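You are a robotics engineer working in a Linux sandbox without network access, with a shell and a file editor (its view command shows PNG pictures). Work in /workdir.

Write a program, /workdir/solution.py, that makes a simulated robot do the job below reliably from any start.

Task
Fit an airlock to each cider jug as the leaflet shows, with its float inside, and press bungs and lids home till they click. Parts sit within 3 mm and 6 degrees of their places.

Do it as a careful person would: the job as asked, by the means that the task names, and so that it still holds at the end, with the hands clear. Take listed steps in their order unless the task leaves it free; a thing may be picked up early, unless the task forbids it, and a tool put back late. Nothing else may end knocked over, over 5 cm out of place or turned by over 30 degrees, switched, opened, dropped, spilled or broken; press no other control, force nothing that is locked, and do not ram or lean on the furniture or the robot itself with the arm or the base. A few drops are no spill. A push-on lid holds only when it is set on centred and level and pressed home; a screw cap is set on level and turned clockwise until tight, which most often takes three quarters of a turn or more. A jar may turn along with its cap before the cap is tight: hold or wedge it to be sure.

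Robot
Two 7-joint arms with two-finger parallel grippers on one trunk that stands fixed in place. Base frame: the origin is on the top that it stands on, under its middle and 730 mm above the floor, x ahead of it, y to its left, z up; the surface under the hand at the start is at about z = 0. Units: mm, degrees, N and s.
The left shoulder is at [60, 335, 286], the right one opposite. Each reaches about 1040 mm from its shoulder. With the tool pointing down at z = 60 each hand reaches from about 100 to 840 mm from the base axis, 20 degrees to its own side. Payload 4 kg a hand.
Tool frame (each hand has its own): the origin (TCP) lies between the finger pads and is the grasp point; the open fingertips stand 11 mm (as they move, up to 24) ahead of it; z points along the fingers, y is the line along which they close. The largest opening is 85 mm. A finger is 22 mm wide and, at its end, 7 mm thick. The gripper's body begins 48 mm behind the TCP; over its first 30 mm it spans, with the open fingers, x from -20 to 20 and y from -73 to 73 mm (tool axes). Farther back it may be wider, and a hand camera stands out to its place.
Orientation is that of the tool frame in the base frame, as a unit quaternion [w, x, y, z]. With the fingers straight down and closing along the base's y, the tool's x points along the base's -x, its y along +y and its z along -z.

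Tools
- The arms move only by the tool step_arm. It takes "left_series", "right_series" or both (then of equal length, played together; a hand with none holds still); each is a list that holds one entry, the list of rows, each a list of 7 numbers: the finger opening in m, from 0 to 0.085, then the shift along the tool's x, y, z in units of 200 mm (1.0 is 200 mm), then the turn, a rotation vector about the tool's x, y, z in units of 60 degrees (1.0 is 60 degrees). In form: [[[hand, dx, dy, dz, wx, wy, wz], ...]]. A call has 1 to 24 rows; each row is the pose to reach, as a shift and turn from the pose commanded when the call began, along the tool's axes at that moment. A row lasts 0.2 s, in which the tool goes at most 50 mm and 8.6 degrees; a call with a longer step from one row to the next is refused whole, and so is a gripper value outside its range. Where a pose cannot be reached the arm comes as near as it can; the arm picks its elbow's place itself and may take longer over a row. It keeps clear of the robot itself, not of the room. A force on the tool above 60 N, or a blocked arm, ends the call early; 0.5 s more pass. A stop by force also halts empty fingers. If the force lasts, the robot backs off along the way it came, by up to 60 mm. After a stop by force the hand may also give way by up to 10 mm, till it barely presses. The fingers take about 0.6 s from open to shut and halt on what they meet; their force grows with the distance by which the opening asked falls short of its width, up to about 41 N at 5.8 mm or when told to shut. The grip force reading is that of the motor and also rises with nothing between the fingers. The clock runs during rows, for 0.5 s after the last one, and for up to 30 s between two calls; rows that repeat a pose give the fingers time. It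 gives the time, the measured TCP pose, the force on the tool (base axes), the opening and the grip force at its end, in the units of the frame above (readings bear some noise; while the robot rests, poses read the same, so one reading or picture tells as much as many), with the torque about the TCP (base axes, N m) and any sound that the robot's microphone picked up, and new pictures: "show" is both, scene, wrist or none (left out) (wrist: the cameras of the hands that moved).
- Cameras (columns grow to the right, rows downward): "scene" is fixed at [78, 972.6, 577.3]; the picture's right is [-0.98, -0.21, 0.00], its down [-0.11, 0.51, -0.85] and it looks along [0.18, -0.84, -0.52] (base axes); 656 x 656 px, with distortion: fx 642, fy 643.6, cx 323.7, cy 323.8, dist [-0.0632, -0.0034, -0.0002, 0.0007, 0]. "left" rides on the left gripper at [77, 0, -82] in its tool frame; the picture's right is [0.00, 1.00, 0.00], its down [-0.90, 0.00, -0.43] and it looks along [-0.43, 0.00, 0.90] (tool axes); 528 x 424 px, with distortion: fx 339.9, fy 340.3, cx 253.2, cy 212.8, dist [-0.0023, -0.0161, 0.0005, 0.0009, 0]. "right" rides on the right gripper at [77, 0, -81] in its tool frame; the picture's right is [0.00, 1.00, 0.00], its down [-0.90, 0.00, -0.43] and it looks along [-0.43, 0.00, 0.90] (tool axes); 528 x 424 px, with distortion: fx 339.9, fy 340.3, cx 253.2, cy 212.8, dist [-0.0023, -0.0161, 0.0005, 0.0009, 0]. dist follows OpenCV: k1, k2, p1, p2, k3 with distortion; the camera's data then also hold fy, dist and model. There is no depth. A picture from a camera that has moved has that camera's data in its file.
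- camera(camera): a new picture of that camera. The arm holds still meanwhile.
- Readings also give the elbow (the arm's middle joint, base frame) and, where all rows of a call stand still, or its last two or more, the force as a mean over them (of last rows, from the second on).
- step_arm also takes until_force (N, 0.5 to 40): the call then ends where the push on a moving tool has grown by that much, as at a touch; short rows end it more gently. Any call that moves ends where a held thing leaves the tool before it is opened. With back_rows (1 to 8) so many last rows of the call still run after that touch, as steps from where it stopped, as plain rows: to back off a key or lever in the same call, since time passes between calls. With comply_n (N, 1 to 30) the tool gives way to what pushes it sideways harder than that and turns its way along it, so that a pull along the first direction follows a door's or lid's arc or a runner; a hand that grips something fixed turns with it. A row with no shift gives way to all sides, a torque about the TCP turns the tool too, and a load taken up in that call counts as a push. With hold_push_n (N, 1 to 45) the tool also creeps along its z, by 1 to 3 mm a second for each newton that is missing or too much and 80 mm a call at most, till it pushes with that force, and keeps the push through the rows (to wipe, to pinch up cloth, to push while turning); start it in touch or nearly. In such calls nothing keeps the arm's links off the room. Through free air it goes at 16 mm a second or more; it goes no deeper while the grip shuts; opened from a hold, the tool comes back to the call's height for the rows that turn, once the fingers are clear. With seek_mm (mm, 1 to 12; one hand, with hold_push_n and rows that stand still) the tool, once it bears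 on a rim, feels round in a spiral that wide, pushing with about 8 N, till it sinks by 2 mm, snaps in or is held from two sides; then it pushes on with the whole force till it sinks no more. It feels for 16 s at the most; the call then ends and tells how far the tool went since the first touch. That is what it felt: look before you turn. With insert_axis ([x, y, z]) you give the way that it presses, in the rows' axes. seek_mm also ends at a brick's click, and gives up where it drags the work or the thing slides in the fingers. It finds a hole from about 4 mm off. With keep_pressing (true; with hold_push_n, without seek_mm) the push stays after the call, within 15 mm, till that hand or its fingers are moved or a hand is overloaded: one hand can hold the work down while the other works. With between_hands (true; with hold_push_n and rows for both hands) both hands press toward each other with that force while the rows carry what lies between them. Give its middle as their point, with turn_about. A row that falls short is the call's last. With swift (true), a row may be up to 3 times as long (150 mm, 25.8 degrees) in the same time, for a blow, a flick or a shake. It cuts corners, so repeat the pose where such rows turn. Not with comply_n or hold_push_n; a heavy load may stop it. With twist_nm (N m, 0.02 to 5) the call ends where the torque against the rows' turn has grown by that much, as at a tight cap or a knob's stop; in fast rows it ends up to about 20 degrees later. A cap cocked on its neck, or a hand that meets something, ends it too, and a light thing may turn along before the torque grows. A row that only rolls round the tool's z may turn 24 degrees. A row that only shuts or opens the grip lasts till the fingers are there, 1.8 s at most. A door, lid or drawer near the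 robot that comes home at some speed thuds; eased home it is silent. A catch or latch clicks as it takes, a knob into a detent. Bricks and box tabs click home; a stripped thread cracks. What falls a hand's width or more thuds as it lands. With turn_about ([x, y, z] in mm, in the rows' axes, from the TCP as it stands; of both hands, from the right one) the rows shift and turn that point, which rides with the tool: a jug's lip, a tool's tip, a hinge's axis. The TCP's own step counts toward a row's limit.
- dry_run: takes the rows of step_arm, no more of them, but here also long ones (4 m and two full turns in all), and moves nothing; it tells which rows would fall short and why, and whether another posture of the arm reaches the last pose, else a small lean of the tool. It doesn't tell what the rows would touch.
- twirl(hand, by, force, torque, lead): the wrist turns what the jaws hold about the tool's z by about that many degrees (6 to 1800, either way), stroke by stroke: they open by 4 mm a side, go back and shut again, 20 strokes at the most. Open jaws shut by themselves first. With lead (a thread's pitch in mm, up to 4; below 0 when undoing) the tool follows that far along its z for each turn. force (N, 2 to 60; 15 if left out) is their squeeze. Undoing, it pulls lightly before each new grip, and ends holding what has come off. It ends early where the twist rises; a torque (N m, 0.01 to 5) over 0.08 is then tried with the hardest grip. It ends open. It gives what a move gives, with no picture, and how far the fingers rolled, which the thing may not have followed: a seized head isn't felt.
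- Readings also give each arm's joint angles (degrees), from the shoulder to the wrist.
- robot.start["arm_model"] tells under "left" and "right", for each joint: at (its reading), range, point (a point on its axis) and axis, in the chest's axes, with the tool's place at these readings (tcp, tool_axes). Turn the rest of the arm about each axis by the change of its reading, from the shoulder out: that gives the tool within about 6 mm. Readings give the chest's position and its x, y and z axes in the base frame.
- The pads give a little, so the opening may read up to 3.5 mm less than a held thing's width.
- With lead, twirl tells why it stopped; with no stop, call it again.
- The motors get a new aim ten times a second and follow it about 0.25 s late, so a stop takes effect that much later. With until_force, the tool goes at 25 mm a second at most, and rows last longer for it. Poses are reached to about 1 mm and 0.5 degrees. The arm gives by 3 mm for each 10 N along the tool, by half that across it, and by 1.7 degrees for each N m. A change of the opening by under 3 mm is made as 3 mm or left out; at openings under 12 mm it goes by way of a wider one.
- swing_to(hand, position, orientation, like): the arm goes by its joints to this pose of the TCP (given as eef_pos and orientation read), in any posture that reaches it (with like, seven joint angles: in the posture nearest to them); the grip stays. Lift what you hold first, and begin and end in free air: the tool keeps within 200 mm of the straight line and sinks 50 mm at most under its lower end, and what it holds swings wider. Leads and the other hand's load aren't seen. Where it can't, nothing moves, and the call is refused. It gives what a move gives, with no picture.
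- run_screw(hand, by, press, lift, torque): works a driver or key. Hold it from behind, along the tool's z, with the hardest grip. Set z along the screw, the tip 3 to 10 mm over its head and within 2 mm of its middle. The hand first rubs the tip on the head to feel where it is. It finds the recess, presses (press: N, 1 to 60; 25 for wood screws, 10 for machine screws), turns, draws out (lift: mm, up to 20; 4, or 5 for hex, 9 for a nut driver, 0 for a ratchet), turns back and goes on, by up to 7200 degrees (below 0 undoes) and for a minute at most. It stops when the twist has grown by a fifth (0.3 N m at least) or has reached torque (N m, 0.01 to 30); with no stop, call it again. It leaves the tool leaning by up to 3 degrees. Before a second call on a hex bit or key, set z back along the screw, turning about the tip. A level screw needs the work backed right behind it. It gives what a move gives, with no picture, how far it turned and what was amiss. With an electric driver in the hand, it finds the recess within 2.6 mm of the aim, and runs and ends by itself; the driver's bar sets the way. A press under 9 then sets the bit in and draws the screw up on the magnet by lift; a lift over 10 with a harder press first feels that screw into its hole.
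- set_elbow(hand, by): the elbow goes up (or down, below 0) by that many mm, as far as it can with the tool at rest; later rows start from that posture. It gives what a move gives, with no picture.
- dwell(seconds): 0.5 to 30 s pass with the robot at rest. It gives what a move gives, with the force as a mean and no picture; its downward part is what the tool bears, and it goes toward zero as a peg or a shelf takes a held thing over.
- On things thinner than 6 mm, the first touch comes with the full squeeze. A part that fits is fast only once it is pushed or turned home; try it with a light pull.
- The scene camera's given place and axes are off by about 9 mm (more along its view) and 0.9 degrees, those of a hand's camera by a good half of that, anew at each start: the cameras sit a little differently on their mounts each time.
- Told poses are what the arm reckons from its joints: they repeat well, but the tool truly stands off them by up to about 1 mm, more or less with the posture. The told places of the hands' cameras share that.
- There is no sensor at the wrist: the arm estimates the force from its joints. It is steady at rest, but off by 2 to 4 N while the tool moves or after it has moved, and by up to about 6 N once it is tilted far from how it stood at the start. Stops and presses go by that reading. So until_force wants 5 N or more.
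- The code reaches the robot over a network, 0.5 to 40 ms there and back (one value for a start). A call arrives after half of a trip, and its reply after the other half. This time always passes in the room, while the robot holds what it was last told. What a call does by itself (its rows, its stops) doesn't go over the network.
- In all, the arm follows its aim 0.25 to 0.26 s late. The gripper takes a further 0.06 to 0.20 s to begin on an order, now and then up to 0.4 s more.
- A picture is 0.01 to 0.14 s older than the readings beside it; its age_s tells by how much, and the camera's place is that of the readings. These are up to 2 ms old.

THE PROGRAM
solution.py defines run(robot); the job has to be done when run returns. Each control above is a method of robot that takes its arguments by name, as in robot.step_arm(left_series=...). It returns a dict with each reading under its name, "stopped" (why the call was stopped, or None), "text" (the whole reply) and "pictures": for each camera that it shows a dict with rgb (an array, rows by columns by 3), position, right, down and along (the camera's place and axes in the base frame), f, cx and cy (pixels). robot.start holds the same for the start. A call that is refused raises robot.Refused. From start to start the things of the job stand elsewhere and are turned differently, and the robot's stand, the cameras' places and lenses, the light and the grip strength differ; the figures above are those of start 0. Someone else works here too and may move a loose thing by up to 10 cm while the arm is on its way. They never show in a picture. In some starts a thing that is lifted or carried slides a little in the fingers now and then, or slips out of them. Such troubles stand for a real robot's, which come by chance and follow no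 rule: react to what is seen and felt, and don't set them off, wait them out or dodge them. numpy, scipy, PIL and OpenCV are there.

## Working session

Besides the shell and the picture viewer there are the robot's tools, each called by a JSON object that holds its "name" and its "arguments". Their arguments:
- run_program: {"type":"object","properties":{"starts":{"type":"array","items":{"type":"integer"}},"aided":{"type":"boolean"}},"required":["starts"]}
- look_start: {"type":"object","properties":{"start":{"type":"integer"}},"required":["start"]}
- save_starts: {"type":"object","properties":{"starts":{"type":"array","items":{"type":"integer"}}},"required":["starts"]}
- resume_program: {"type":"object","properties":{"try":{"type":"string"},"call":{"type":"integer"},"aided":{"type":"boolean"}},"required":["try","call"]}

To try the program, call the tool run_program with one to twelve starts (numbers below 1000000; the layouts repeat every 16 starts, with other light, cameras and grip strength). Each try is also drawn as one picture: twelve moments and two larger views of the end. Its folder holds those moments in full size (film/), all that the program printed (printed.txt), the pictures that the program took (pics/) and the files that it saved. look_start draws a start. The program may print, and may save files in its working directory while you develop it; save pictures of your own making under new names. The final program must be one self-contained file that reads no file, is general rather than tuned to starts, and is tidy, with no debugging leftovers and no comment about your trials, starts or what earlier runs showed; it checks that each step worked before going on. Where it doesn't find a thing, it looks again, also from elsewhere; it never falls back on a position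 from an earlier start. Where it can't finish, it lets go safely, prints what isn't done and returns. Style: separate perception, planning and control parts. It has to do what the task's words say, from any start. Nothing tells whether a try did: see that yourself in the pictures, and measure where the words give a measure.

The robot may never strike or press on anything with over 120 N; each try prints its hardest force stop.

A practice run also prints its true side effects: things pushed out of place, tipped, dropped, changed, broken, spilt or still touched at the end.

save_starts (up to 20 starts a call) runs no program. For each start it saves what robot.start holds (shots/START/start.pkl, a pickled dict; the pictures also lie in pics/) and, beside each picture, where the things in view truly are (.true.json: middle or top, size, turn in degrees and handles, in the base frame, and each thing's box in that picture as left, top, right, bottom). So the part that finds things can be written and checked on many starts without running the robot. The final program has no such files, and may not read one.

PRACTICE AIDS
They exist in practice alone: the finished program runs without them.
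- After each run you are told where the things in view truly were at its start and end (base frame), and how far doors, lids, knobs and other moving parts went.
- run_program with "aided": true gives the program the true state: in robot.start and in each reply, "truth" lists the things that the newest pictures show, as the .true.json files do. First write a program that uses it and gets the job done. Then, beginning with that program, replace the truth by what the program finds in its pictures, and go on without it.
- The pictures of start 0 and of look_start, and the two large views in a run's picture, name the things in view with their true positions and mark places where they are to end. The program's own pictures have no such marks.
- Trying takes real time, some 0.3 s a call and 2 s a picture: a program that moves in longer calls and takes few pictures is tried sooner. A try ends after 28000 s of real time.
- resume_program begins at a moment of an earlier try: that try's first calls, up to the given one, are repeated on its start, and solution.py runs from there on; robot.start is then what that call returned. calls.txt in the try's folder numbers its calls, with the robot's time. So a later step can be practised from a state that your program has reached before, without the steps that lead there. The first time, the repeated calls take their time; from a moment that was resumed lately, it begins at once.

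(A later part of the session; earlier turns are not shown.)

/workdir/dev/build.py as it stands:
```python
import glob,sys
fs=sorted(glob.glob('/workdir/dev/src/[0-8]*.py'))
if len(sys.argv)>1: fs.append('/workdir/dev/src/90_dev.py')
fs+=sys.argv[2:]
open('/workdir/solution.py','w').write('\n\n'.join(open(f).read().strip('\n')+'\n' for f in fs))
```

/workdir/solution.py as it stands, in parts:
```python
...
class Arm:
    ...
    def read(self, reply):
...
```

```bash
cd /workdir && export OMP_NUM_THREADS=1 OPENBLAS_NUM_THREADS=1 && python dev/t57.py '027_*' 2>&1 | cut -c1-220; for r in runs/027_*; do echo == $r $(grep -c CENTRE $r/log.txt); grep -E 'centring|CENTRE' $r/log.txt | sed 's/^\[[^]]*\] *//' | tr '\n' ';' | cut -c1-400; echo; done
```

```text
027_start160  | 0,0 | 1,1 | 1,0    LIDS 0(-0.7 -0.6 3.9) 0(0.3 -0.1 3.2) 0(-0.7 0.3 2.8)
027_start161  | 0,1 | 0,1 | -1,0>0,0    LIDS 0(0. -0.1 3.) 0(-0.5 -0. 3.1) 1(0.7 0.2 3.4)
027_start162  | 1,0 | -1,1 | -1,0    LIDS 0(-0.2 -0.3 4.) 2(-0.5 -0.2 3.2) 0(-0.5 -0.3 2.8)
027_start163  | 1,1>1,0 | -1,1 | 0,0    LIDS 0(-0.1 0.1 3.6) 7(-0.7 0.8 3.7) 0(0.1 -0.3 2.9)
027_start164  | 0,0 | 0,0 | 0,0    LIDS 0(0.1 0.2 3.2) 0(1. -0.3 2.9) 0(0.2 0.4 4.2)
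027_start165  | -1,-1 | 0,1 | 1,0    LIDS 0(0. 0.6 3.7) 0(0.1 -0.4 2.9) 0(-0.1 0.2 3.6)
027_start166  | 0,0 | 0,1 | 0,-1    LIDS 0(-0.2 0.1 3.8) 2(-1.3 0.6 2.7) 0(0.3 0.4 3.5)
027_start167  | 0,1 | 0,0>-3,1t1>-2,1 | -1,0>0,0    LIDS 0(-0.3 0.1 3.) 2(-1.3 -0.3 3.8) 0(-0.2 0.2 4.)
027_start172  | 1,1 | 1,0>0,0>1,0 | -1,-3t2>1,0>1,1    LIDS 0(-0.4 -0.3 4.) 0(0.2 -0.1 3.5) 0(-0.1 0.4 3.2)
027_start173  | 0,1 | -2,-1>0,0>1,1 | 0,1>0,0    LIDS 0(0.3 -0. 3.3) 0(0.1 -0.2 3.2) 0(0.3 0. 3.4)
027_start174  | -1,0>-1,0t1>-1,0 | -1,-1 | -1,0>-1,1>0,1    LIDS 0(-0.7 0.4 2.8) 0(0. 0.2 2.5) 0(-0.2 -1.1 3.6)
027_start175  | 0,0 | -1,0 | 0,0    LIDS 0(0.2 -0.1 3.9) 0(-0.2 0.1 3.6) 0(0.1 -0.2 3.3)
== runs/027_start160 0
centring -100 [0.5 0.1];centring 0 [0.2 0.1];centring 100 [0.1 0.4];

== runs/027_start161 0
centring 100 [0.4 0.8];centring -100 [-0.1 -0.4];centring 0 [0.3 0.4];

== runs/027_start162 0
centring 0 [-0.7  0.7];centring 100 [0.  0.5];centring -100 [-0.7 -0.6];

== runs/027_start163 0
centring -100 [-0.1 -0.4];centring 0 [-0.3  0.6];centring 100 [0.9 0.3];

== runs/027_start164 0
centring 0 [0.3 0.5];centring 100 [-0.1 -0.2];centring -100 [0.6 0.2];

== runs/027_start165 0
centring 100 [-0.5 -0.8];centring 0 [0.7 0.5];centring -100 [0.6 0.1];

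== runs/027_start166 0
centring 100 [-0.2 -0.1];centring 0 [0.4 0.8];centring -100 [ 0.  -0.2];

== runs/027_start167 0
centring 100 [-0.1  1. ];centring -100 [-0.7  0.2];centring 0 [0.2 0.4];

== runs/027_start172 1
centring 100 [0.9 0.4];centring 0 [0.6 0. ];centring -100 [-2.2 -2.1];CENTRE -100 [-2.2 -2.1  0. ];centring -100 [0.5 0.6];

== runs/027_start173 1
centring 100 [0.1 0.8];centring -100 [0.3 0.6];centring 0 [-1.9 -0.4];CENTRE 0 [-1.9 -0.4  0. ];centring 0 [0.8 0.1];

== runs/027_start174 0
centring 100 [-0.3  0.2];centring 0 [-0.5 -0.6];centring -100 [-0.2  0.5];

== runs/027_start175 0
centring 100 [-0.3 -0.1];centring 0 [-0.3  0.3];centring -100 [ 0.2 -0.2];
```

```bash
cd /workdir && grep -B12 -A14 "didn't get there: None" runs/027_start167/log.txt | cut -c1-260; echo; grep -B6 -A12 "float isn't where" runs/027_start167/log.txt | cut -c1-260
```

```text
[300.2 #89 v25]    stopped stopped in row 12 (left hand): the force on the tool [242.2 -97.4 178.8] f [0.7 0.7 0.4] w 38.9 31.6
[300.2 #89 v25]    lowered: foot [ 0.6 -0.7  2.8] f [0.7 0.7 0.4] [ 66.  28.  -1.  94.   1.  57. -22.]
[310.9 #95 v27]    refit  bung [242.3 -97.3 153.8] t0.5 s0.63 err [ 0.3 -0.3  0.8] tilt 0 moved [ 0.4 -0.4  2.3] col 0.87
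[319.4 #100 v27]    stopped stopped in row 8 (left hand): the force on the tool  [241.8 -97.7 190.2] f [-0.3  1.1  1.4] w 0.0 34.5
[327.1 #107 v27]    heard snap f [-3.8  8.7 27.5]
[329.2 #108 v27]    pressed left True top [241.9 -96.9 189.4]
[329.2 #108 v27] ERRAND bung [ 244.7 -395.6   22.5] t0 left jug -100 cost 0.35 lean 10 tilt 9 open+18 [75. 69.  0. 37. -3. 65. 16.]
[341.3 #114 v28]    refit  bung [ 245.3 -394.5   22.6] t0.0 s0.53 err [ 0.3  0.5 -0.4] tilt 0 moved [0.5 1.1 0.1] col 0.80
[350.4 #119 v29]    inhand s0.54 d [ 1.  -0.   0.1] turn 0.1 tilt 0.3 err [0.2 0.1 1.2] tilt 0 w 35.6 19.7
[360.1 #126 v31]    inhand s0.61 d [-0.  -0.   0.2] turn 0.2 tilt 0.6 err [-0.1 -0.1  1.8] tilt 0 w 35.6 19.3
[360.1 #126 v31]    seat [ 243.1 -196.9  137.4] vs nominal [ 0.8  0.  -0.6]
[369.1 #131 v31]    lowered: foot [ 0.2 -0.6  3.1] f [-1.1  1.  10.2] [ 66.  35.   1.  82. -10.  57.  59.]
Setback: the left arm didn't get there: None.
[379.5 #139 v33]    refit  bung [ 243.2 -196.4  153.5] t0.5 s0.62 err [0.2 0.6 0.5] tilt 0 moved [0.  0.5 2. ] col 0.88
[389.9 #145 v33]    stopped stopped in row 9 (left hand): the force on the tool  [ 242.9 -197.3  190. ] f [1.  1.7 1.3] w 0.0 32.0
[402.1 #156 v33]    heard snap f [-4.  15.3 37.3]
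[404.2 #157 v33]    pressed left True top [ 243.1 -196.9  189.4]
[404.2 #157 v33] ERRAND bung [ 150.8 -500.6   17.1] t63 right jug 100 cost 0.99 lean 30 tilt 33 open+18 [-86.  42.   0. 125. -18.  47.  -7.]
[420.5 #165 v34]    refit  bung [ 151.3 -499.3   17.1] t64.2 s0.48 err [0.3 0.7 0.1] tilt 62 moved [ 0.5  1.3 -0. ] col 0.84
[429.6 #170 v35]    inhand s0.58 d [ 0.5  0.1 -0. ] turn 0.0 tilt 64.0 err [-0.1  0.   0.8] tilt 63 w 35.2 14.9
[443.9 #178 v37]    inhand s0.56 d [ 0.3 -0.  -0.1] turn 0.1 tilt 0.2 err [-0.1 -1.  -0. ] tilt 1 w 35.2 15.0
[443.9 #178 v37]    seat [241.7   1.9 136.7] vs nominal [-0.6 -1.2 -1.3]
[453.5 #182 v37]    lowered: foot [0.3 0.5 2.7] f [0.  3.  5.2] [ 32.  13.  -6. 129. -49.  36. 108.]
[463.3 #188 v39]    refit  bung [242.    2.1 153.3] t0.2 s0.52 err [-0.  -0.9  0.3] tilt 0 moved [0.3 0.2 1.8] col 0.88
[469.8 #192 v39]    stopped stopped in row 9 (right hand): the force on the tool [242.3   2.4 189.8] f [0.3 0.2 2.5] w 0.0 34.6
[474.2 #196 v39]    heard snap f [-2.4 -3.6 18.3]
[476.3 #197 v39]    pressed right True top [241.7   1.9 189.4]

[854.1 #363 v80]    tube 0.16
[854.1 #363 v80]    refit  body [ 243.1 -197.5  177.2] t0.5 s0.73 err [ 0.1 -0.5 -0.8] tilt 0 moved [ 0.3 -0.3 -0.8] col 0.94
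[854.1 #363 v80]    seat [ 242.9 -197.2  172.2] vs nominal [-0.  -0.  -0.8]
[854.1 #363 v80]    centring -100 [-0.7  0.2]
[854.1 #363 v80] ERRAND float [303.7  67.1  18. ] t0 right jug 0 cost 1.07 lean -20 tilt 19 open+18 [ 53.  51.   0.  79.  -8.  68. -19.]
[873.3 #368 v81]    refit FAIL float [303.7  64.   18. ] t0.0 s0.21 err [-0.3  2.   0. ] tilt 0 moved [ 0.  -3.1  0. ] col 0.87
Setback: the float isn't where it was.
[874.8 #370 v81] LOOK AROUND [303.7  67.1  18. ]
[893.6 #381 v85] update props {'carrier': ([242.0, -97.0], 0.83), 'rack': ([283.0, 205.0], 0.75), 'board': ([269.0, -396.0], 0.84), 'bench': ([450.0, 250.0], 0.81), 'leaflet': ([448.0, -16.0], 0.74)}
      float [305  61  18] t0 0.74 | lid [ 339 -396   15] t0 0.79 | lid [ 257 -528    6] t0 0.76 | lid [ 270 -307   14] t26 0.72
[893.6 #381 v85] ERRAND float [304.5  60.6  18. ] t0 left jug 0 cost 1.57 lean -20 tilt 19 open+18 [ 34.  40.   0. 110. -21.  46. -32.]
[919.0 #388 v86]    refit  float [304.   61.7  18.1] t0.0 s0.72 err [-0.  -0.3  0.1] tilt 0 moved [-0.6  1.1  0.1] col 0.87
[928.2 #393 v87]    inhand s0.72 d [-0.1 -0.  -0.1] turn 0.1 tilt 0.2 err [-0.6 -0.1  0.1] tilt 0 w 20.7 17.4
[936.5 #399 v89]    inhand s0.79 d [-0.  -0.1 -0. ] turn 0.1 tilt 0.3 err [0.  0.  0.5] tilt 0 w 20.7 17.3
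[936.5 #399 v89]    refit  body [241.5 -97.5 178.1] t0.2 s0.78 err [-0.5 -0.5  0.1] tilt 0 moved [-0.9 -0.3  0.1] col 0.89
[936.5 #399 v89]    seat [241.3 -97.4 173.1] vs nominal [-1.1 -0.2  0.1]
[944.4 #403 v89]    lowered: foot [-0.3 -0.2 32.9] f [ 0.2  0.2 -2. ] [ 53.  28.  -1.  83. -19.  77. -64.]
[953.9 #409 v91]    refit  float [241.6 -96.4 190.4] t0.0 s0.69 err [-0.4  0.6 -0.6] tilt 0 moved [ 0.3  1.  -0.6] col 0.93
[953.9 #409 v91]    tube 0.12
```

```bash
cd /workdir && export OMP_NUM_THREADS=1 OPENBLAS_NUM_THREADS=1 && cp -r dev/src dev/src_027 && python dev/build.py && python -c "import ast;ast.parse(open('solution.py').read())" && awk 'length>100{print FILENAME": "FNR}' solution.py; grep -n -i -E 'truth|open\(|pickle|imwrite|imread|trial|earlier|debug|todo|start [0-9]|layout|aided' solution.py | cut -c1-160; echo ---; grep -n 'print(' solution.py; echo ---; cat dev/src/30_scene.py
```

```text
1303:    def is_open(self, posture, opening):
1312:        return all(self.is_open(a.towards(b, share), opening) for share in order)
1320:            if above and self.is_open(above, opening):
1326:        return self.is_open(posture, opening) and self.can_swing(posture, hub(posture), opening)
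---
2316:                    print(f"No further {self.shape.name} was found.")
2319:                print(f"Setback: {setback}.")
2382:            print(f"The {arm.side} arm stays where it is: {setback}.")
2390:    print(f"Not done: {', '.join(missing)}." if missing else "All three airlocks are fitted.")
2401:        print(f"Setback: {setback}.")
---
# ======================================================================================
# Perception: finding the props and the parts
# ======================================================================================

TABLE_X, TABLE_Y = (20, 760), (-740, 900)
LEVEL = (4, 4, 1.5, 0, 0, 2)
LEAST_PROP_SUPPORT = 0.45


def best_fit(model, poses, views, slack, reach, **how):
    """The best supported of the fits that begin at these poses, or None without any."""
    fits = [fit(model, pose, views, slack, reach=reach, **how) for pose in poses]
    things = [Thing(model, pose, support(model, pose, views, how.get("screens", ())))
              for pose in fits]
    return max(things, key=lambda thing: thing.score, default=None)


def find_carrier(plan):
    poses = plan.search(CARRIER.curves, PLANK_Z, np.arange(0, 180, 2.0), 3, shrink=3)
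    return best_fit(CARRIER, poses, plan.views, LEVEL, 5)


def find_leaflet(views, others):
    """The leaflet's print gives many points on its leaning face; its outline does the rest."""
    points = textured_points(views)
    points = points[(points[:, 2] > 20) & (points[:, 2] < 270) & (clearance(points, others) > 25)]
    feet = []
    for yaw in np.arange(0, 360, 1.0):
        face = rotation(yaw * Z) @ rotation(LEAFLET_SLOPE * X)
        depths = points @ face[:, 2]
        close = np.abs(depths - depths[::3, None]) < 3
        feet += [(row.sum(), face, points[row]) for row in close[np.argsort(-close.sum(1))[:1]]]
    count, face, on_face = max(feet, key=lambda foot: foot[0], default=(0, None, None))
    if count < 12:
        return None
    middle = np.median(on_face, axis=0)
    middle += face[:, 2] * np.median((on_face - middle) @ face[:, 2])
    frame = Pose(middle - face[:, 1] * middle[2] / face[2, 1], face)
    poses = [frame @ Pose(x * X) for x in range(-200, 201, 2)]
    ranked = sorted(poses, key=lambda pose: -support(LEAFLET, pose, views))
    return best_fit(LEAFLET, ranked[:3], views, (4, 4, 0, 0, 0, 1), 4)


def find_props(plan):
    """The carrier, the two boards, the leaflet and the bench, as far as they are seen."""
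    views = plan.views
    block = RACK.curves[RACK.curves.points[:, 2] == RACK_Z]
    rack = best_fit(RACK, plan.search(block, RACK_Z, np.arange(0, 360, 4.0), 3, shrink=2),
                    views, LEVEL, 5)
    boards = [pose for pose in plan.search(BOARD.curves, BOARD_Z, np.arange(0, 180, 3.0), 12, 3)
              if rack is None or length(pose.p - rack.pose.p) > 150]
    found = [find_carrier(plan), rack, best_fit(BOARD, boards[:3], views, LEVEL, 5),
             best_fit(BENCH, plan.search(BENCH.curves, BENCH_Z, [0], 2, shrink=2), views,
                      (4, 4, 1, 0, 0, 0), 5)]
    props = [thing for thing in found if thing and thing.score > LEAST_PROP_SUPPORT]
    leaflet = find_leaflet(views, solids_of(props))
    return {thing.model.name: replace(thing, pose=thing.pose.shifted(-thing.pose.p[2] * Z))
            for thing in (*props, leaflet) if thing}


def saturation(lab):
    """Chroma over lightness, which stays the same in the shade."""
    return np.hypot(lab[..., 1], lab[..., 2]) / (lab[..., 0] + 16)


def hue(lab):
    return np.degrees(np.arctan2(lab[..., 2], lab[..., 1]))


def is_red(lab):
    return (saturation(lab) > 0.75) & (hue(lab) > 20) & (hue(lab) < 46)


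def is_orange(lab):
    return (saturation(lab) > 0.63) & (hue(lab) > 46) & (hue(lab) < 68)


def is_pale(lab):
    return (saturation(lab) < 0.26) & (lab[..., 0] > 20)


FLOORS = (0.0, BOARD_Z, RACK_Z, PLANK_Z)
COLOURS = {BUNG: is_orange, BODY: is_pale, FLOAT: is_pale, LID: is_red}
LEAST_SUPPORT = {BUNG: 0.45, BODY: 0.33, FLOAT: 0.42, LID: 0.45}
HOLLOW_LIGHTNESS = {FLOAT: 0.6, LID: 0.72}


def colour_share(part, views, screens=()):
    """The share of the part's face that has its colour in the views."""
    core = part.solids[0]
    points = replace(core, half=0.6 * core.half).skin(6)
    hits = [np.zeros(10)]
    for view in views:
        seen = view.shows(points, screens)
        if seen.any():
            hits.append(COLOURS[part.model](view.sample(view.project(points[None, seen]))[0]))
    return float(np.concatenate(hits).mean())


def overlaps(part, solids):
    """Whether the wide end of a part would take up the same room as any of these solids."""
    core = part.solids[0]
    points = np.vstack([replace(core, half=share * core.half).skin(5) for share in (1, 0.5, 0.1)])
    return clearance(points, solids).min() < -3.5


def has_floor(place, height, solids):
    """Whether there is a surface of this height at the place, or right beside it."""
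    return any(abs(floor_height(place + 8 * heading(yaw), solids) - height) < 1
               for yaw in range(0, 360, 90))


def guesses_by_colour(shape, plan, solids):
    """Rough poses of a bung or a lid that are worth a fit, in groups for the same spot."""
    tilts = {BUNG: ((63, 20), (90, 20)), LID: ((25, 60), (155, 90), (90, 20))}[shape]
    for floor, (tilt, step) in product(FLOORS, ((0, 360), (180, 360), *tilts)):
        poses = [shape.resting(floor * Z, leaning(tilt, yaw)) for yaw in range(0, 360, step)]
        level = poses[0].outer(shape.solids[0].pose.p)[2]
        spots = [spot for spot in plan.blobs(COLOURS[shape], level, shape.radius)
                 if has_floor(spot, floor, solids)]
        yield from ([pose.shifted(spot) for pose in poses] for spot in spots[:6])


def guesses_by_outline(shape, plan, solids):
    """Rough poses of a body or a float, standing or lying, each in a group of its own."""
    top = ring(shape.radius - 0.5, 0, spacing=1.5)
    lying = shape.resting(ZERO, X)
    outline = shape.seen_from(lying.inner(2000 * Z))
    outline = Curves(lying.outer(outline.points), outline.tangents @ lying.R.T, outline.look)
    yaws = np.arange(0, 360 if shape is BODY else 180, 7.5)
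    for floor in FLOORS:
        if shape is BODY:
            foot = RACKED_BODY_Z if floor == RACK_Z else floor
            stands = [(Z, foot, foot + shape.height),
                      (-Z, floor, floor + 2 * shape.solids[0].half[2])]
        else:
            stands = [(Z, floor, floor + shape.height)]
        poses = [shape.resting(spot.p + lowest * Z, axis) for axis, lowest, level in stands
                 for spot in plan.search(top, level - 0.5, [0], 8)]
        poses += [spot.shifted(floor * Z) @ lying
                  for spot in plan.search(outline, floor + shape.radius, yaws, 12)]
        yield from ([pose] for pose in poses if has_floor(pose.outer(shape.middle), floor, solids))


def nearest_views(point, views, screens, count):
    showing = [view for view in views if view.shows(point, screens)]
    return sorted(showing, key=lambda view: length(view.camera.p - point))[:count]


def settle(shape, poses, views, screens):
    """Fit a part to the views from the likeliest of these poses; None if it isn't there."""
    views = nearest_views(poses[0].outer(shape.middle), views, screens, 5)
    if len(views) < 2 or colour_share(Thing(shape, poses[0]), views, screens) < 0.3:
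        return None
    how = dict(pivot=shape.middle, screens=screens)
    if len(poses) > 3:
        rough = [best_fit(shape, [pose], views[:2], (3, 3, 1, 3, 3, 6), 3, **how) for pose in poses]
        poses = [thing.pose for thing in sorted(rough, key=lambda thing: -thing.score)[:3]]
    part = best_fit(shape, poses, views, (3, 3, 2, 2, 2, 5), 3, **how)
    if part.score < LEAST_SUPPORT[shape] or colour_share(part, views, screens) < 0.5:
        return None
    return part


def end_lightness(part, end, views, screens=()):
    """How light an end of a float or a lid is against the wall round it: a hollow one is dark.

    The end is 1 for the top and -1 for the foot. Each view that faces it gives how squarely
    it does so, and that ratio.
    """
    centre = part.middle + end * part.model.height / 2 * part.pose.z

    def circle(radius):
        return centre + ring(radius, 0).points @ part.pose.R.T

    for view in views:
        def lightness(*points):
            return view.sample(view.project(np.vstack(points))[None])[0, :, 0]

        sight = unit(view.camera.p - centre)
        facing = end * part.pose.z @ sight
        if facing < 0.25 or not view.shows(centre, screens):
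            continue
        if part.model is LID:
            yield facing, np.median(lightness(circle(14.5))) / np.median(lightness(circle(17.8)))
        else:
            face = lightness(centre + 4 * unit(sight - end * facing * part.pose.z))[0]
            yield facing, face / np.percentile(lightness(part.middle, circle(9.8)), 90)


def is_hollow_on_top(part, views, screens):
    """Whether the views take for the top of a float or a lid what really is its foot."""
    return sum(end * facing ** 2 * np.clip(ratio / HOLLOW_LIGHTNESS[part.model] - 1, -0.3, 0.3)
               for end in (1, -1) for facing, ratio in end_lightness(part, end, views, screens)) < 0


def upside_down(part):
    return Thing(part.model, part.pose.turned(rotation(180 * part.pose.R[:, 0]), part.middle),
                 part.score)


def at_rest(part, solids):
    """The part without the small tilt and the small gap to its floor that a fit leaves."""
    pose = part.pose
    for axis in (Z, -Z, unit(pose.z * vec(1, 1, 0))):
        if angle_between(pose.z, axis) < 4.5:
            pose = pose.turned(turn_onto(pose.z, axis), part.middle)
    floor = floor_height(part.middle, solids)
    floors = vec(0, floor, RACKED_BODY_Z if abs(floor - RACK_Z) < 1 else floor)
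    gap = min(part.model.lowest(pose) - floors, key=abs)
    return replace(part, pose=pose.shifted(-gap * Z) if abs(gap) < 4 else pose)


def find_parts(shape, plan, solids, known=()):
    """The loose parts of this shape that the plan shows among solids, best seen first."""
    guesses = guesses_by_colour if shape in (BUNG, LID) else guesses_by_outline
    groups = [[part.pose] for part in known]
    groups += [poses for poses in guesses(shape, plan, solids)
               if not all(overlaps(Thing(shape, pose), solids) for pose in poses)]
    fits = [settle(shape, poses, plan.views, solids) for poses in groups]
    parts = []
    for part in sorted(filter(None, fits), key=lambda part: -part.score):
        if not overlaps(part, solids + solids_of(parts)):
            if shape in HOLLOW_LIGHTNESS and is_hollow_on_top(part, plan.views, solids):
                part = upside_down(part)
            parts.append(at_rest(part, solids))
    return parts
```

{"name": "run_program", "arguments": {"starts": [2007,2008,2009,2010,2011,2012,2013,2014,2015,2019,2020,2022], "aided": false}}

```text
start 2007: the program ran to its end; ended at 1116 s after 530 calls; force stops 0; side effects: none; picture: runs/028_start2007/film.png
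truly, at the start (base frame, mm): cider carrier middle [242.0, -97.0, 76.0], turned -90.0 degrees; airlock body middle [330.0, 94.0, 17.0], turned 82.0 degrees; airlock float middle [303.0, 67.0, 18.0], turned -110.0 degrees; airlock body middle [303.0, 203.0, 58.0], turned -99.0 degrees; airlock float middle [224.0, 215.0, 27.0], turned -99.0 degrees; airlock body middle [415.0, 116.0, 16.0], turned -159.0 degrees; airlock float middle [215.0, 161.0, 27.0], turned -99.0 degrees; bored bung middle [210.0, -340.0, 23.0], turned -90.0 degrees; airlock lid middle [271.0, -306.0, 14.0], turned 77.0 degrees; bored bung middle [245.0, -395.0, 23.0], turned -90.0 degrees; airlock lid middle [340.0, -395.0, 15.0], turned -90.0 degrees; bored bung middle [151.0, -500.0, 17.0], turned 5.0 degrees; airlock lid middle [258.0, -528.0, 6.0], turned 126.0 degrees; airlock leaflet middle [546.0, -8.0, 133.0], turned -85.0 degrees; bung board middle [270.0, -395.0, 5.0], turned -90.0 degrees; empty cider bottle middle [800.0, -420.0, 220.0], turned -180.0 degrees
truly, at the end (base frame, mm): cider carrier middle [242.0, -97.0, 76.0], turned -90.0 degrees; airlock body middle [243.0, -197.0, 178.0], turned -112.0 degrees; airlock body middle [242.0, -97.0, 178.0], turned -68.0 degrees; airlock float middle [240.0, 3.0, 191.0], turned -81.0 degrees; airlock body middle [241.0, 3.0, 178.0], turned 62.0 degrees; airlock float middle [243.0, -197.0, 191.0], turned -123.0 degrees; bored bung middle [242.0, -97.0, 152.0], turned -134.0 degrees; airlock lid middle [242.0, -97.0, 220.0], turned 92.0 degrees; bored bung middle [242.0, 3.0, 152.0], turned -135.0 degrees; airlock lid middle [243.0, -197.0, 220.0], turned -75.0 degrees; bored bung middle [243.0, -197.0, 152.0], turned 74.0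 degrees; airlock lid middle [241.0, 3.0, 220.0], turned 127.0 degrees
truly, parts that move: shaker cradle slides from -8 (shut) to 8 (open) mm: -0 at the start, -0 to -0 on the way, -0 at the end; shaker clamp screw turns from 0 (shut) to 720 (open) degrees: 0 at the start, 0 to 0 on the way, 0 at the end; shaker clamp arm turns from 0 (shut) to 110 (open) degrees: 0 at the start, 0 to 0 on the way, 0 at the end
All three airlocks are fitted.

start 2008: the program ran to its end; ended at 832 s after 441 calls; force stops 0; side effects: none; picture: runs/028_start2008/film.png
truly, at the start (base frame, mm): cider carrier middle [276.0, 256.0, 76.0], turned -92.0 degrees; airlock body middle [424.0, 623.0, 45.0], turned 5.0 degrees; airlock body middle [439.0, 539.0, 45.0], turned -35.0 degrees; airlock float middle [260.0, 525.0, 27.0], turned -90.0 degrees; airlock body middle [385.0, 475.0, 58.0], turned -90.0 degrees; airlock float middle [260.0, 470.0, 27.0], turned -90.0 degrees; bored bung middle [260.0, 10.0, 23.0], turned -90.0 degrees; airlock lid middle [334.0, 38.0, 15.0], turned 67.0 degrees; bored bung middle [295.0, -45.0, 23.0], turned -90.0 degrees; airlock lid middle [406.0, -82.0, 15.0], turned 175.0 degrees; bored bung middle [188.0, -64.0, 17.0], turned 65.0 degrees; airlock lid middle [329.0, -107.0, 15.0], turned -113.0 degrees; bung board middle [320.0, -45.0, 5.0], turned -90.0 degrees; airlock board middle [320.0, 525.0, 23.0], turned -90.0 degrees; airlock leaflet middle [618.0, 305.0, 133.0], turned -90.0 degrees
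truly, at the end (base frame, mm): cider carrier middle [276.0, 256.0, 76.0], turned -92.0 degrees; airlock body middle [280.0, 355.0, 178.0], turned -1.0 degrees; airlock body middle [276.0, 256.0, 178.0], turned -96.0 degrees; airlock body middle [273.0, 155.0, 178.0], turned -92.0 degrees; bored bung middle [276.0, 256.0, 152.0], turned -17.0 degrees; airlock lid middle [276.0, 256.0, 220.0], turned 65.0 degrees; bored bung middle [273.0, 156.0, 152.0], turned -61.0 degrees; airlock lid middle [273.0, 155.0, 220.0], turned -142.0 degrees; bored bung middle [280.0, 356.0, 152.0], turned 142.0 degrees; airlock lid middle [280.0, 355.0, 220.0], turned -39.0 degrees; airlock board middle [320.0, 525.0, 23.0], turned -90.0 degrees
All three airlocks are fitted.

start 2009: the program ran to its end; ended at 1033 s after 517 calls; force stops 0; side effects: none; picture: runs/028_start2009/film.png
truly, at the start (base frame, mm): cider carrier middle [279.0, 194.0, 76.0], turned -88.0 degrees; airlock body middle [460.0, 392.0, 17.0], turned -48.0 degrees; airlock float middle [256.0, 557.0, 27.0], turned -96.0 degrees; airlock body middle [470.0, 507.0, 16.0], turned 119.0 degrees; airlock float middle [380.0, 377.0, 18.0], turned 7.0 degrees; airlock body middle [369.0, 438.0, 58.0], turned -97.0 degrees; airlock float middle [456.0, 352.0, 18.0], turned -65.0 degrees; bored bung middle [260.0, -40.0, 23.0], turned -90.0 degrees; airlock lid middle [356.0, -16.0, 15.0], turned -157.0 degrees; bored bung middle [301.0, -115.0, 23.0], turned 58.0 degrees; airlock lid middle [419.0, -127.0, 15.0], turned -55.0 degrees; bored bung middle [228.0, -122.0, 23.0], turned 49.0 degrees; airlock lid middle [347.0, -226.0, 6.0], turned -53.0 degrees; airlock leaflet middle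 [564.0, 144.0, 133.0], turned -94.0 degrees; bung board middle [320.0, -95.0, 5.0], turned -90.0 degrees; airlock board middle [310.0, 496.0, 23.0], turned -96.0 degrees
truly, at the end (base frame, mm): cider carrier middle [279.0, 194.0, 76.0], turned -88.0 degrees; airlock body middle [283.0, 95.0, 178.0], turned 107.0 degrees; airlock body middle [274.0, 294.0, 178.0], turned -130.0 degrees; airlock body middle [279.0, 194.0, 178.0], turned -110.0 degrees; bored bung middle [283.0, 94.0, 152.0], turned -73.0 degrees; airlock lid middle [274.0, 294.0, 220.0], turned -154.0 degrees; bored bung middle [275.0, 294.0, 152.0], turned 151.0 degrees; airlock lid middle [279.0, 194.0, 220.0], turned -83.0 degrees; bored bung middle [279.0, 194.0, 152.0], turned 67.0 degrees; airlock lid middle [283.0, 95.0, 220.0], turned 8.0 degrees
Setback: the float isn't in the hand.
All three airlocks are fitted.

start 2010: the program ran to its end; ended at 1082 s after 570 calls; force stops 0; side effects: none; picture: runs/028_start2010/film.png
truly, at the start (base frame, mm): cider carrier middle [294.0, 229.0, 76.0], turned -92.0 degrees; airlock body middle [431.0, 624.0, 45.0], turned 138.0 degrees; airlock float middle [260.0, 580.0, 27.0], turned -90.0 degrees; airlock body middle [340.0, 525.0, 58.0], turned -90.0 degrees; airlock float middle [234.0, 425.0, 18.0], turned -76.0 degrees; airlock body middle [438.0, 537.0, 45.0], turned -141.0 degrees; airlock float middle [260.0, 470.0, 27.0], turned -90.0 degrees; bored bung middle [260.0, 10.0, 23.0], turned -90.0 degrees; airlock lid middle [355.0, 10.0, 15.0], turned -90.0 degrees; bored bung middle [295.0, -45.0, 23.0], turned -90.0 degrees; airlock lid middle [418.0, -85.0, 15.0], turned 22.0 degrees; bored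 bung middle [228.0, -105.0, 23.0], turned 52.0 degrees; airlock lid middle [374.0, -177.0, 6.0], turned 81.0 degrees; airlock board middle [320.0, 525.0, 23.0], turned -90.0 degrees; bung board middle [320.0, -45.0, 5.0], turned -90.0 degrees; airlock leaflet middle [540.0, 277.0, 133.0], turned -89.0 degrees
truly, at the end (base frame, mm): cider carrier middle [294.0, 229.0, 76.0], turned -92.0 degrees; airlock body middle [294.0, 229.0, 178.0], turned 136.0 degrees; airlock body middle [298.0, 329.0, 178.0], turned -92.0 degrees; airlock body middle [290.0, 129.0, 178.0], turned -138.0 degrees; bored bung middle [290.0, 129.0, 152.0], turned -77.0 degrees; airlock lid middle [298.0, 329.0, 220.0], turned -3.0 degrees; bored bung middle [294.0, 229.0, 152.0], turned -32.0 degrees; airlock lid middle [290.0, 129.0, 220.0], turned 65.0 degrees; bored bung middle [298.0, 329.0, 152.0], turned 77.0 degrees; airlock lid middle [294.0, 229.0, 220.0], turned -158.0 degrees; airlock board middle [320.0, 525.0, 23.0], turned -90.0 degrees
Setback: the table wasn't felt.
Setback: the lid lay askew in the hand.
All three airlocks are fitted.

start 2011: the program ran to its end; ended at 901 s after 499 calls; force stops 0; side effects: none; picture: runs/028_start2011/film.png
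truly, at the start (base frame, mm): cider carrier middle [302.0, 244.0, 76.0], turned -91.0 degrees; airlock body middle [381.0, 599.0, 58.0], turned -82.0 degrees; airlock float middle [405.0, 430.0, 18.0], turned -20.0 degrees; airlock body middle [343.0, 543.0, 58.0], turned -82.0 degrees; airlock float middle [264.0, 532.0, 27.0], turned -82.0 degrees; airlock body middle [395.0, 499.0, 58.0], turned -82.0 degrees; airlock float middle [272.0, 478.0, 27.0], turned -82.0 degrees; bored bung middle [268.0, 37.0, 23.0], turned 33.0 degrees; airlock lid middle [355.0, 10.0, 15.0], turned -90.0 degrees; bored bung middle [295.0, -45.0, 23.0], turned -90.0 degrees; airlock lid middle [390.0, -45.0, 15.0], turned -90.0 degrees; bored bung middle [277.0, -154.0, 17.0], turned -1.0 degrees; airlock lid middle [388.0, -152.0, 6.0], turned -161.0 degrees; bung board middle [320.0, -45.0, 5.0], turned -90.0 degrees; airlock board middle [324.0, 540.0, 23.0], turned -82.0 degrees; airlock leaflet middle [585.0, 272.0, 133.0], turned -88.0 degrees
truly, at the end (base frame, mm): cider carrier middle [302.0, 244.0, 76.0], turned -91.0 degrees; airlock body middle [305.0, 344.0, 178.0], turned -87.0 degrees; airlock body middle [303.0, 244.0, 178.0], turned -76.0 degrees; airlock body middle [301.0, 144.0, 178.0], turned -83.0 degrees; bored bung middle [305.0, 344.0, 152.0], turned 32.0 degrees; airlock lid middle [303.0, 244.0, 220.0], turned -32.0 degrees; bored bung middle [302.0, 244.0, 152.0], turned -16.0 degrees; airlock lid middle [301.0, 144.0, 220.0], turned -49.0 degrees; bored bung middle [300.0, 144.0, 152.0], turned -25.0 degrees; airlock lid middle [305.0, 344.0, 220.0], turned -132.0 degrees; airlock board middle [324.0, 540.0, 23.0], turned -82.0 degrees
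Setback: the bung didn't go in.
All three airlocks are fitted.

start 2012: the program ran to its end; ended at 900 s after 465 calls; force stops 0; side effects: none; picture: runs/028_start2012/film.png
truly, at the start (base frame, mm): cider carrier middle [230.0, -99.0, 76.0], turned -73.0 degrees; airlock body middle [357.0, 249.0, 58.0], turned -109.0 degrees; airlock float middle [378.0, 133.0, 10.0], turned -113.0 degrees; airlock body middle [298.0, 217.0, 58.0], turned -109.0 degrees; airlock float middle [222.0, 243.0, 27.0], turned -109.0 degrees; airlock body middle [324.0, 155.0, 58.0], turned -109.0 degrees; airlock float middle [204.0, 191.0, 27.0], turned -109.0 degrees; bored bung middle [223.0, -316.0, 23.0], turned 128.0 degrees; airlock lid middle [305.0, -340.0, 15.0], turned -90.0 degrees; bored bung middle [245.0, -395.0, 23.0], turned -90.0 degrees; airlock lid middle [331.0, -406.0, 15.0], turned -152.0 degrees; airlock lid middle [266.0, -456.0, 15.0], turned 6.0 degrees; airlock leaflet middle [547.0, -122.0, 133.0], turned -85.0 degrees; bung board middle [270.0, -395.0, 5.0], turned -90.0 degrees; empty cider bottle middle [800.0, -420.0, 220.0], turned 180.0 degrees
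truly, at the end (base frame, mm): cider carrier middle [230.0, -99.0, 76.0], turned -73.0 degrees; airlock body middle [230.0, -99.0, 178.0], turned -167.0 degrees; airlock body middle [200.0, -4.0, 178.0], turned -121.0 degrees; airlock float middle [228.0, -98.0, 191.0], turned -160.0 degrees; airlock body middle [259.0, -195.0, 178.0], turned 163.0 degrees; bored bung middle [259.0, -195.0, 152.0], turned 115.0 degrees; airlock lid middle [200.0, -4.0, 220.0], turned -133.0 degrees; bored bung middle [201.0, -4.0, 152.0], turned -28.0 degrees; airlock lid middle [259.0, -195.0, 220.0], turned -151.0 degrees; bored bung middle [230.0, -99.0, 152.0], turned -173.0 degrees; airlock lid middle [230.0, -99.0, 220.0], turned 9.0 degrees
truly, parts that move: shaker cradle slides from -8 (shut) to 8 (open) mm: -0 at the start, -0 to -0 on the way, -0 at the end
All three airlocks are fitted.

start 2013: the program ran to its end; ended at 1046 s after 516 calls; force stops 0; side effects: none; picture: runs/028_start2013/film.png
truly, at the start (base frame, mm): cider carrier middle [223.0, 249.0, 76.0], turned -79.0 degrees; airlock body middle [285.0, 575.0, 58.0], turned -90.0 degrees; airlock float middle [336.0, 524.0, 18.0], turned 156.0 degrees; airlock body middle [240.0, 525.0, 58.0], turned -90.0 degrees; airlock body middle [335.0, 473.0, 45.0], turned -138.0 degrees; airlock float middle [344.0, 596.0, 10.0], turned 86.0 degrees; bored bung middle [160.0, 10.0, 23.0], turned -90.0 degrees; airlock lid middle [241.0, 27.0, 15.0], turned -171.0 degrees; bored bung middle [172.0, -60.0, 23.0], turned 29.0 degrees; airlock lid middle [290.0, -45.0, 15.0], turned -90.0 degrees; bored bung middle [322.0, -103.0, 23.0], turned 161.0 degrees; airlock lid middle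 [234.0, -122.0, 15.0], turned -2.0 degrees; airlock leaflet middle [474.0, 195.0, 133.0], turned -96.0 degrees; bung board middle [220.0, -45.0, 5.0], turned -90.0 degrees; airlock board middle [220.0, 525.0, 23.0], turned -90.0 degrees; empty cider bottle middle [750.0, -70.0, 220.0], turned 180.0 degrees
truly, at the end (base frame, mm): cider carrier middle [223.0, 249.0, 76.0], turned -79.0 degrees; airlock body middle [224.0, 249.0, 178.0], turned 132.0 degrees; airlock body middle [204.0, 348.0, 178.0], turned -93.0 degrees; airlock body middle [243.0, 152.0, 178.0], turned -142.0 degrees; bored bung middle [204.0, 347.0, 152.0], turned -57.0 degrees; airlock lid middle [243.0, 152.0, 220.0], turned -145.0 degrees; bored bung middle [223.0, 249.0, 152.0], turned 86.0 degrees; airlock lid middle [224.0, 249.0, 220.0], turned -79.0 degrees; bored bung middle [243.0, 151.0, 152.0], turned 146.0 degrees; airlock lid middle [204.0, 348.0, 220.0], turned 54.0 degrees; airlock board middle [220.0, 525.0, 23.0], turned -90.0 degrees
All three airlocks are fitted.

start 2014: the program ran to its end; ended at 1196 s after 564 calls; force stops 0; side effects: none; picture: runs/028_start2014/film.png
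truly, at the start (base frame, mm): cider carrier middle [281.0, 250.0, 76.0], turned -97.0 degrees; airlock body middle [388.0, 598.0, 58.0], turned -87.0 degrees; airlock float middle [451.0, 625.0, 10.0], turned -87.0 degrees; airlock body middle [345.0, 546.0, 58.0], turned -87.0 degrees; airlock float middle [265.0, 543.0, 27.0], turned -87.0 degrees; airlock body middle [437.0, 548.0, 45.0], turned 134.0 degrees; airlock float middle [419.0, 426.0, 18.0], turned 78.0 degrees; bored bung middle [253.0, 57.0, 17.0], turned 62.0 degrees; airlock lid middle [361.0, 26.0, 15.0], turned -156.0 degrees; bored bung middle [295.0, -45.0, 23.0], turned -90.0 degrees; airlock lid middle [377.0, -59.0, 15.0], turned -8.0 degrees; bored bung middle [199.0, -118.0, 17.0], turned -48.0 degrees; airlock lid middle [367.0, -178.0, 6.0], turned -127.0 degrees; bung board middle [320.0, -45.0, 5.0], turned -90.0 degrees; airlock board middle [325.0, 545.0, 23.0], turned -87.0 degrees; airlock leaflet middle [594.0, 255.0, 133.0], turned -92.0 degrees
truly, at the end (base frame, mm): cider carrier middle [281.0, 250.0, 76.0], turned -97.0 degrees; airlock body middle [295.0, 349.0, 178.0], turned -88.0 degrees; airlock body middle [269.0, 150.0, 178.0], turned -170.0 degrees; airlock body middle [282.0, 249.0, 178.0], turned 37.0 degrees; bored bung middle [269.0, 150.0, 152.0], turned 150.0 degrees; airlock lid middle [295.0, 349.0, 220.0], turned -88.0 degrees; bored bung middle [281.0, 250.0, 152.0], turned -83.0 degrees; airlock lid middle [282.0, 249.0, 220.0], turned -14.0 degrees; bored bung middle [294.0, 349.0, 152.0], turned -104.0 degrees; airlock lid middle [269.0, 150.0, 220.0], turned -138.0 degrees; airlock board middle [325.0, 545.0, 23.0], turned -87.0 degrees
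Setback: the bung isn't where it was.
Setback: the bung isn't where it was.
Setback: the bung isn't where it was.
Setback: the bung isn't where it was.
All three airlocks are fitted.

start 2015: the program ran to its end; ended at 950 s after 485 calls; force stops 0; side effects: none; picture: runs/028_start2015/film.png
truly, at the start (base frame, mm): cider carrier middle [279.0, 257.0, 76.0], turned -86.0 degrees; airlock body middle [335.0, 575.0, 58.0], turned -90.0 degrees; airlock float middle [210.0, 580.0, 27.0], turned -90.0 degrees; airlock body middle [290.0, 525.0, 58.0], turned -90.0 degrees; airlock float middle [210.0, 525.0, 27.0], turned -90.0 degrees; airlock body middle [439.0, 563.0, 16.0], turned -62.0 degrees; airlock float middle [387.0, 593.0, 18.0], turned -130.0 degrees; bored bung middle [210.0, 10.0, 23.0], turned -90.0 degrees; airlock lid middle [268.0, 28.0, 15.0], turned -63.0 degrees; bored bung middle [231.0, -50.0, 23.0], turned -99.0 degrees; airlock lid middle [348.0, -65.0, 15.0], turned 51.0 degrees; bored bung middle [222.0, -152.0, 17.0], turned -175.0 degrees; airlock lid middle [348.0, -205.0, 6.0], turned -22.0 degrees; airlock leaflet middle [515.0, 216.0, 133.0], turned -89.0 degrees; bung board middle [270.0, -45.0, 5.0], turned -90.0 degrees; airlock board middle [270.0, 525.0, 23.0], turned -90.0 degrees
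truly, at the end (base frame, mm): cider carrier middle [279.0, 257.0, 76.0], turned -86.0 degrees; airlock body middle [272.0, 357.0, 178.0], turned -94.0 degrees; airlock body middle [279.0, 257.0, 178.0], turned -93.0 degrees; airlock body middle [286.0, 158.0, 178.0], turned -55.0 degrees; bored bung middle [279.0, 257.0, 152.0], turned -86.0 degrees; airlock lid middle [272.0, 357.0, 220.0], turned -41.0 degrees; bored bung middle [286.0, 157.0, 152.0], turned -51.0 degrees; airlock lid middle [279.0, 257.0, 220.0], turned 115.0 degrees; bored bung middle [271.0, 357.0, 152.0], turned 87.0 degrees; airlock lid middle [286.0, 158.0, 220.0], turned -48.0 degrees; airlock board middle [270.0, 525.0, 23.0], turned -90.0 degrees
Setback: the left arm didn't get there: stopped in row 8 (left hand): the held thing left the tool; the commanded pose is now the measured one.
All three airlocks are fitted.

start 2019: the program ran to its end; ended at 1195 s after 557 calls; force stops 0; side effects: none; picture: runs/028_start2019/film.png
truly, at the start (base frame, mm): cider carrier middle [289.0, 239.0, 76.0], turned -95.0 degrees; airlock body middle [386.0, 624.0, 45.0], turned -5.0 degrees; airlock float middle [260.0, 580.0, 27.0], turned -90.0 degrees; airlock body middle [340.0, 525.0, 58.0], turned -90.0 degrees; airlock float middle [260.0, 525.0, 27.0], turned -90.0 degrees; airlock body middle [509.0, 558.0, 16.0], turned -89.0 degrees; airlock float middle [445.0, 458.0, 10.0], turned 90.0 degrees; bored bung middle [247.0, 14.0, 23.0], turned -86.0 degrees; airlock lid middle [321.0, -22.0, 15.0], turned -110.0 degrees; bored bung middle [254.0, -62.0, 23.0], turned -175.0 degrees; airlock lid middle [387.0, -7.0, 15.0], turned 104.0 degrees; bored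 bung middle [249.0, -149.0, 17.0], turned 131.0 degrees; airlock lid middle [321.0, -112.0, 15.0], turned -106.0 degrees; bung board middle [310.0, -37.0, 5.0], turned -86.0 degrees; airlock board middle [320.0, 525.0, 23.0], turned -90.0 degrees; airlock leaflet middle [593.0, 221.0, 133.0], turned -92.0 degrees
truly, at the end (base frame, mm): cider carrier middle [289.0, 239.0, 76.0], turned -95.0 degrees; airlock body middle [298.0, 338.0, 178.0], turned -40.0 degrees; airlock body middle [289.0, 238.0, 178.0], turned -155.0 degrees; airlock body middle [280.0, 139.0, 178.0], turned -171.0 degrees; bored bung middle [279.0, 139.0, 152.0], turned -63.0 degrees; airlock lid middle [280.0, 139.0, 220.0], turned -114.0 degrees; bored bung middle [289.0, 239.0, 152.0], turned -170.0 degrees; airlock lid middle [289.0, 238.0, 220.0], turned 129.0 degrees; bored bung middle [298.0, 338.0, 152.0], turned -95.0 degrees; airlock lid middle [298.0, 338.0, 220.0], turned -65.0 degrees; airlock board middle [320.0, 525.0, 23.0], turned -90.0 degrees
All three airlocks are fitted.

start 2020: the program ran to its end; ended at 970 s after 483 calls; force stops 0; side effects: none; picture: runs/028_start2020/film.png
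truly, at the start (base frame, mm): cider carrier middle [221.0, 204.0, 76.0], turned -99.0 degrees; airlock body middle [319.0, 552.0, 58.0], turned -89.0 degrees; airlock float middle [194.0, 555.0, 27.0], turned -89.0 degrees; airlock body middle [275.0, 501.0, 58.0], turned -89.0 degrees; airlock float middle [389.0, 467.0, 18.0], turned -91.0 degrees; airlock body middle [371.0, 574.0, 45.0], turned -122.0 degrees; airlock float middle [196.0, 445.0, 27.0], turned -89.0 degrees; bored bung middle [222.0, -30.0, 23.0], turned 165.0 degrees; airlock lid middle [305.0, -40.0, 15.0], turned -90.0 degrees; bored bung middle [245.0, -95.0, 23.0], turned -90.0 degrees; airlock lid middle [340.0, -95.0, 15.0], turned -90.0 degrees; bored bung middle [372.0, -40.0, 23.0], turned 10.0 degrees; airlock lid middle [366.0, -179.0, 12.0], turned 23.0 degrees; airlock leaflet middle [545.0, 157.0, 133.0], turned -88.0 degrees; bung board middle [270.0, -95.0, 5.0], turned -90.0 degrees; airlock board middle [255.0, 501.0, 23.0], turned -89.0 degrees
truly, at the end (base frame, mm): cider carrier middle [221.0, 204.0, 76.0], turned -99.0 degrees; airlock body middle [221.0, 204.0, 178.0], turned 128.0 degrees; airlock body middle [205.0, 106.0, 178.0], turned 86.0 degrees; airlock float middle [221.0, 205.0, 191.0], turned -147.0 degrees; airlock body middle [237.0, 303.0, 178.0], turned -131.0 degrees; airlock float middle [238.0, 304.0, 227.0], turned -82.0 degrees; bored bung middle [205.0, 105.0, 152.0], turned 156.0 degrees; airlock lid middle [305.0, -40.0, 15.0], turned -90.0 degrees; bored bung middle [221.0, 204.0, 152.0], turned -84.0 degrees; airlock lid middle [340.0, -95.0, 15.0], turned -90.0 degrees; bored bung middle [237.0, 303.0, 152.0], turned 105.0 degrees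; airlock lid middle [366.0, -179.0, 12.0], turned 23.0 degrees; airlock board middle [255.0, 501.0, 23.0], turned -89.0 degrees
truly, parts that move: shaker start button slides from 0 (shut) to 4 (open) mm: -0 at the start, -0 to -0 on the way, -0 at the end
Setback: the float isn't in its seat.
No further float was found.
Not done: 1 x float, 3 x lid.

start 2022: the program ran to its end; ended at 1100 s after 542 calls; force stops 0; side effects: none; picture: runs/028_start2022/film.png
truly, at the start (base frame, mm): cider carrier middle [303.0, 243.0, 76.0], turned -90.0 degrees; airlock body middle [385.0, 575.0, 58.0], turned -90.0 degrees; airlock body middle [374.0, 345.0, 16.0], turned 11.0 degrees; airlock body middle [433.0, 521.0, 45.0], turned 127.0 degrees; airlock float middle [439.0, 426.0, 18.0], turned 141.0 degrees; bored bung middle [246.0, 32.0, 23.0], turned -22.0 degrees; airlock lid middle [355.0, 10.0, 15.0], turned -90.0 degrees; bored bung middle [269.0, -33.0, 23.0], turned 93.0 degrees; airlock lid middle [390.0, -45.0, 15.0], turned -90.0 degrees; bored bung middle [278.0, -150.0, 17.0], turned -22.0 degrees; airlock lid middle [344.0, -118.0, 15.0], turned 100.0 degrees; airlock board middle [320.0, 525.0, 23.0], turned -90.0 degrees; bung board middle [320.0, -45.0, 5.0], turned -90.0 degrees; airlock leaflet middle [574.0, 262.0, 133.0], turned -90.0 degrees
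truly, at the end (base frame, mm): cider carrier middle [303.0, 243.0, 76.0], turned -90.0 degrees; airlock body middle [303.0, 343.0, 178.0], turned -105.0 degrees; airlock body middle [304.0, 143.0, 178.0], turned 79.0 degrees; airlock body middle [304.0, 243.0, 178.0], turned 112.0 degrees; bored bung middle [303.0, 243.0, 152.0], turned -7.0 degrees; airlock lid middle [304.0, 143.0, 220.0], turned -86.0 degrees; bored bung middle [304.0, 143.0, 152.0], turned 123.0 degrees; airlock lid middle [303.0, 343.0, 220.0], turned -76.0 degrees; bored bung middle [303.0, 343.0, 152.0], turned 117.0 degrees; airlock lid middle [304.0, 243.0, 220.0], turned 117.0 degrees; airlock board middle [320.0, 525.0, 23.0], turned -90.0 degrees
Setback: the left arm didn't get there: stopped in row 3 (left hand): the held thing left the tool; the commanded pose is now the measured one.
Setback: the lid isn't in the hand.
All three airlocks are fitted.
```

```bash
cd /workdir; ls runs/028_start2020 runs/028_start2020/pics | head -30; ls runs/028_start2020/pics | wc -l; cat runs/028_start2020/printed.txt; cat runs/028_start2020/pics/$(ls runs/028_start2020/pics | grep json | sed -n 30p); cat dev/runlog.py
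```

```text
runs/028_start2020:
calls.txt
film
film.png
pics
printed.txt
solution.py

runs/028_start2020/pics:
000_left.json
000_left.png
000_right.json
000_right.png
000_scene.json
000_scene.png
006_right.json
006_right.png
009_right.json
009_right.png
012_right.json
012_right.png
014_right.json
014_right.png
019_right.json
019_right.png
023_right.json
023_right.png
028_right.json
028_right.png
032_left.json
266
Setback: the float isn't in its seat.
No further float was found.
Not done: 1 x float, 3 x lid.
{"position": [427.3, -96.2, 194.2], "right": [-0.7087, -0.7055, 0.0009], "down": [-0.6354, 0.6389, 0.4338], "along": [-0.3066, 0.3069, -0.901], "f": 339.9, "cx": 253.2, "cy": 212.8, "fy": 340.3, "dist": [-0.0023, -0.0161, 0.0005, 0.0009, 0], "model": "radial", "age_s": 0.021}exec(open('/workdir/dev/load.py').read())
MODELS={m.name:m for m in (BUNG,BODY,FLOAT,LID,CARRIER,RACK,BOARD,BENCH,LEAFLET)}
def unpack(t): return t and Thing(MODELS[t[0]],Pose(t[1],t[2]),t[3])
class Run:
    def __init__(s,n):
        s.dir=sorted(glob.glob('/workdir/runs/%03d_*'%int(n)))[0] if '_' not in str(n) else '/workdir/runs/'+n
        s.D=pickle.load(open(s.dir+'/log.pkl','rb')); s.events=s.D['events']; s.M={k:Pose(*v) for k,v in s.D['mounts'].items()}; s.c={}
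    def view(s,i):
        if i not in s.c:
            l=s.D['views'][i]; pic=dict(l['pic']); pic['rgb']=cv2.imdecode(np.frombuffer(pic['rgb'],'u1'),1)
            held=Thing(MODELS[l['held'][0]],Pose(*l['held'][1:])).solids if l['held'] else ()
            v=View(pic,l['p'],l['w'],s.M[l['side']],held); v.side=l['side']; v.truth=l['truth']; v.n=i; s.c[i]=v
        return s.c[i]
    def world(s,e):
        w=World(); W=e['world']; w.props={t[0]:unpack(t) for t in W['props']}; w.loose=[unpack(t) for t in W['loose']]; w.fitted=[(MODELS[n],j) for n,j in W['fitted']]; return w
def tile(ims,cols,out):
    h=max(i.shape[0] for i in ims); w=max(i.shape[1] for i in ims); rows=-(-len(ims)//cols)
    A=np.zeros((rows*h,cols*w,3),'u1')
    for k,i in enumerate(ims): A[k//cols*h:k//cols*h+i.shape[0],k%cols*w:k%cols*w+i.shape[1]]=i
    cv2.imwrite(out,A)
def label(im,s): cv2.putText(im,s,(5,18),0,.55,(0,0,0),3); cv2.putText(im,s,(5,18),0,.55,(255,255,255),1); return im
```

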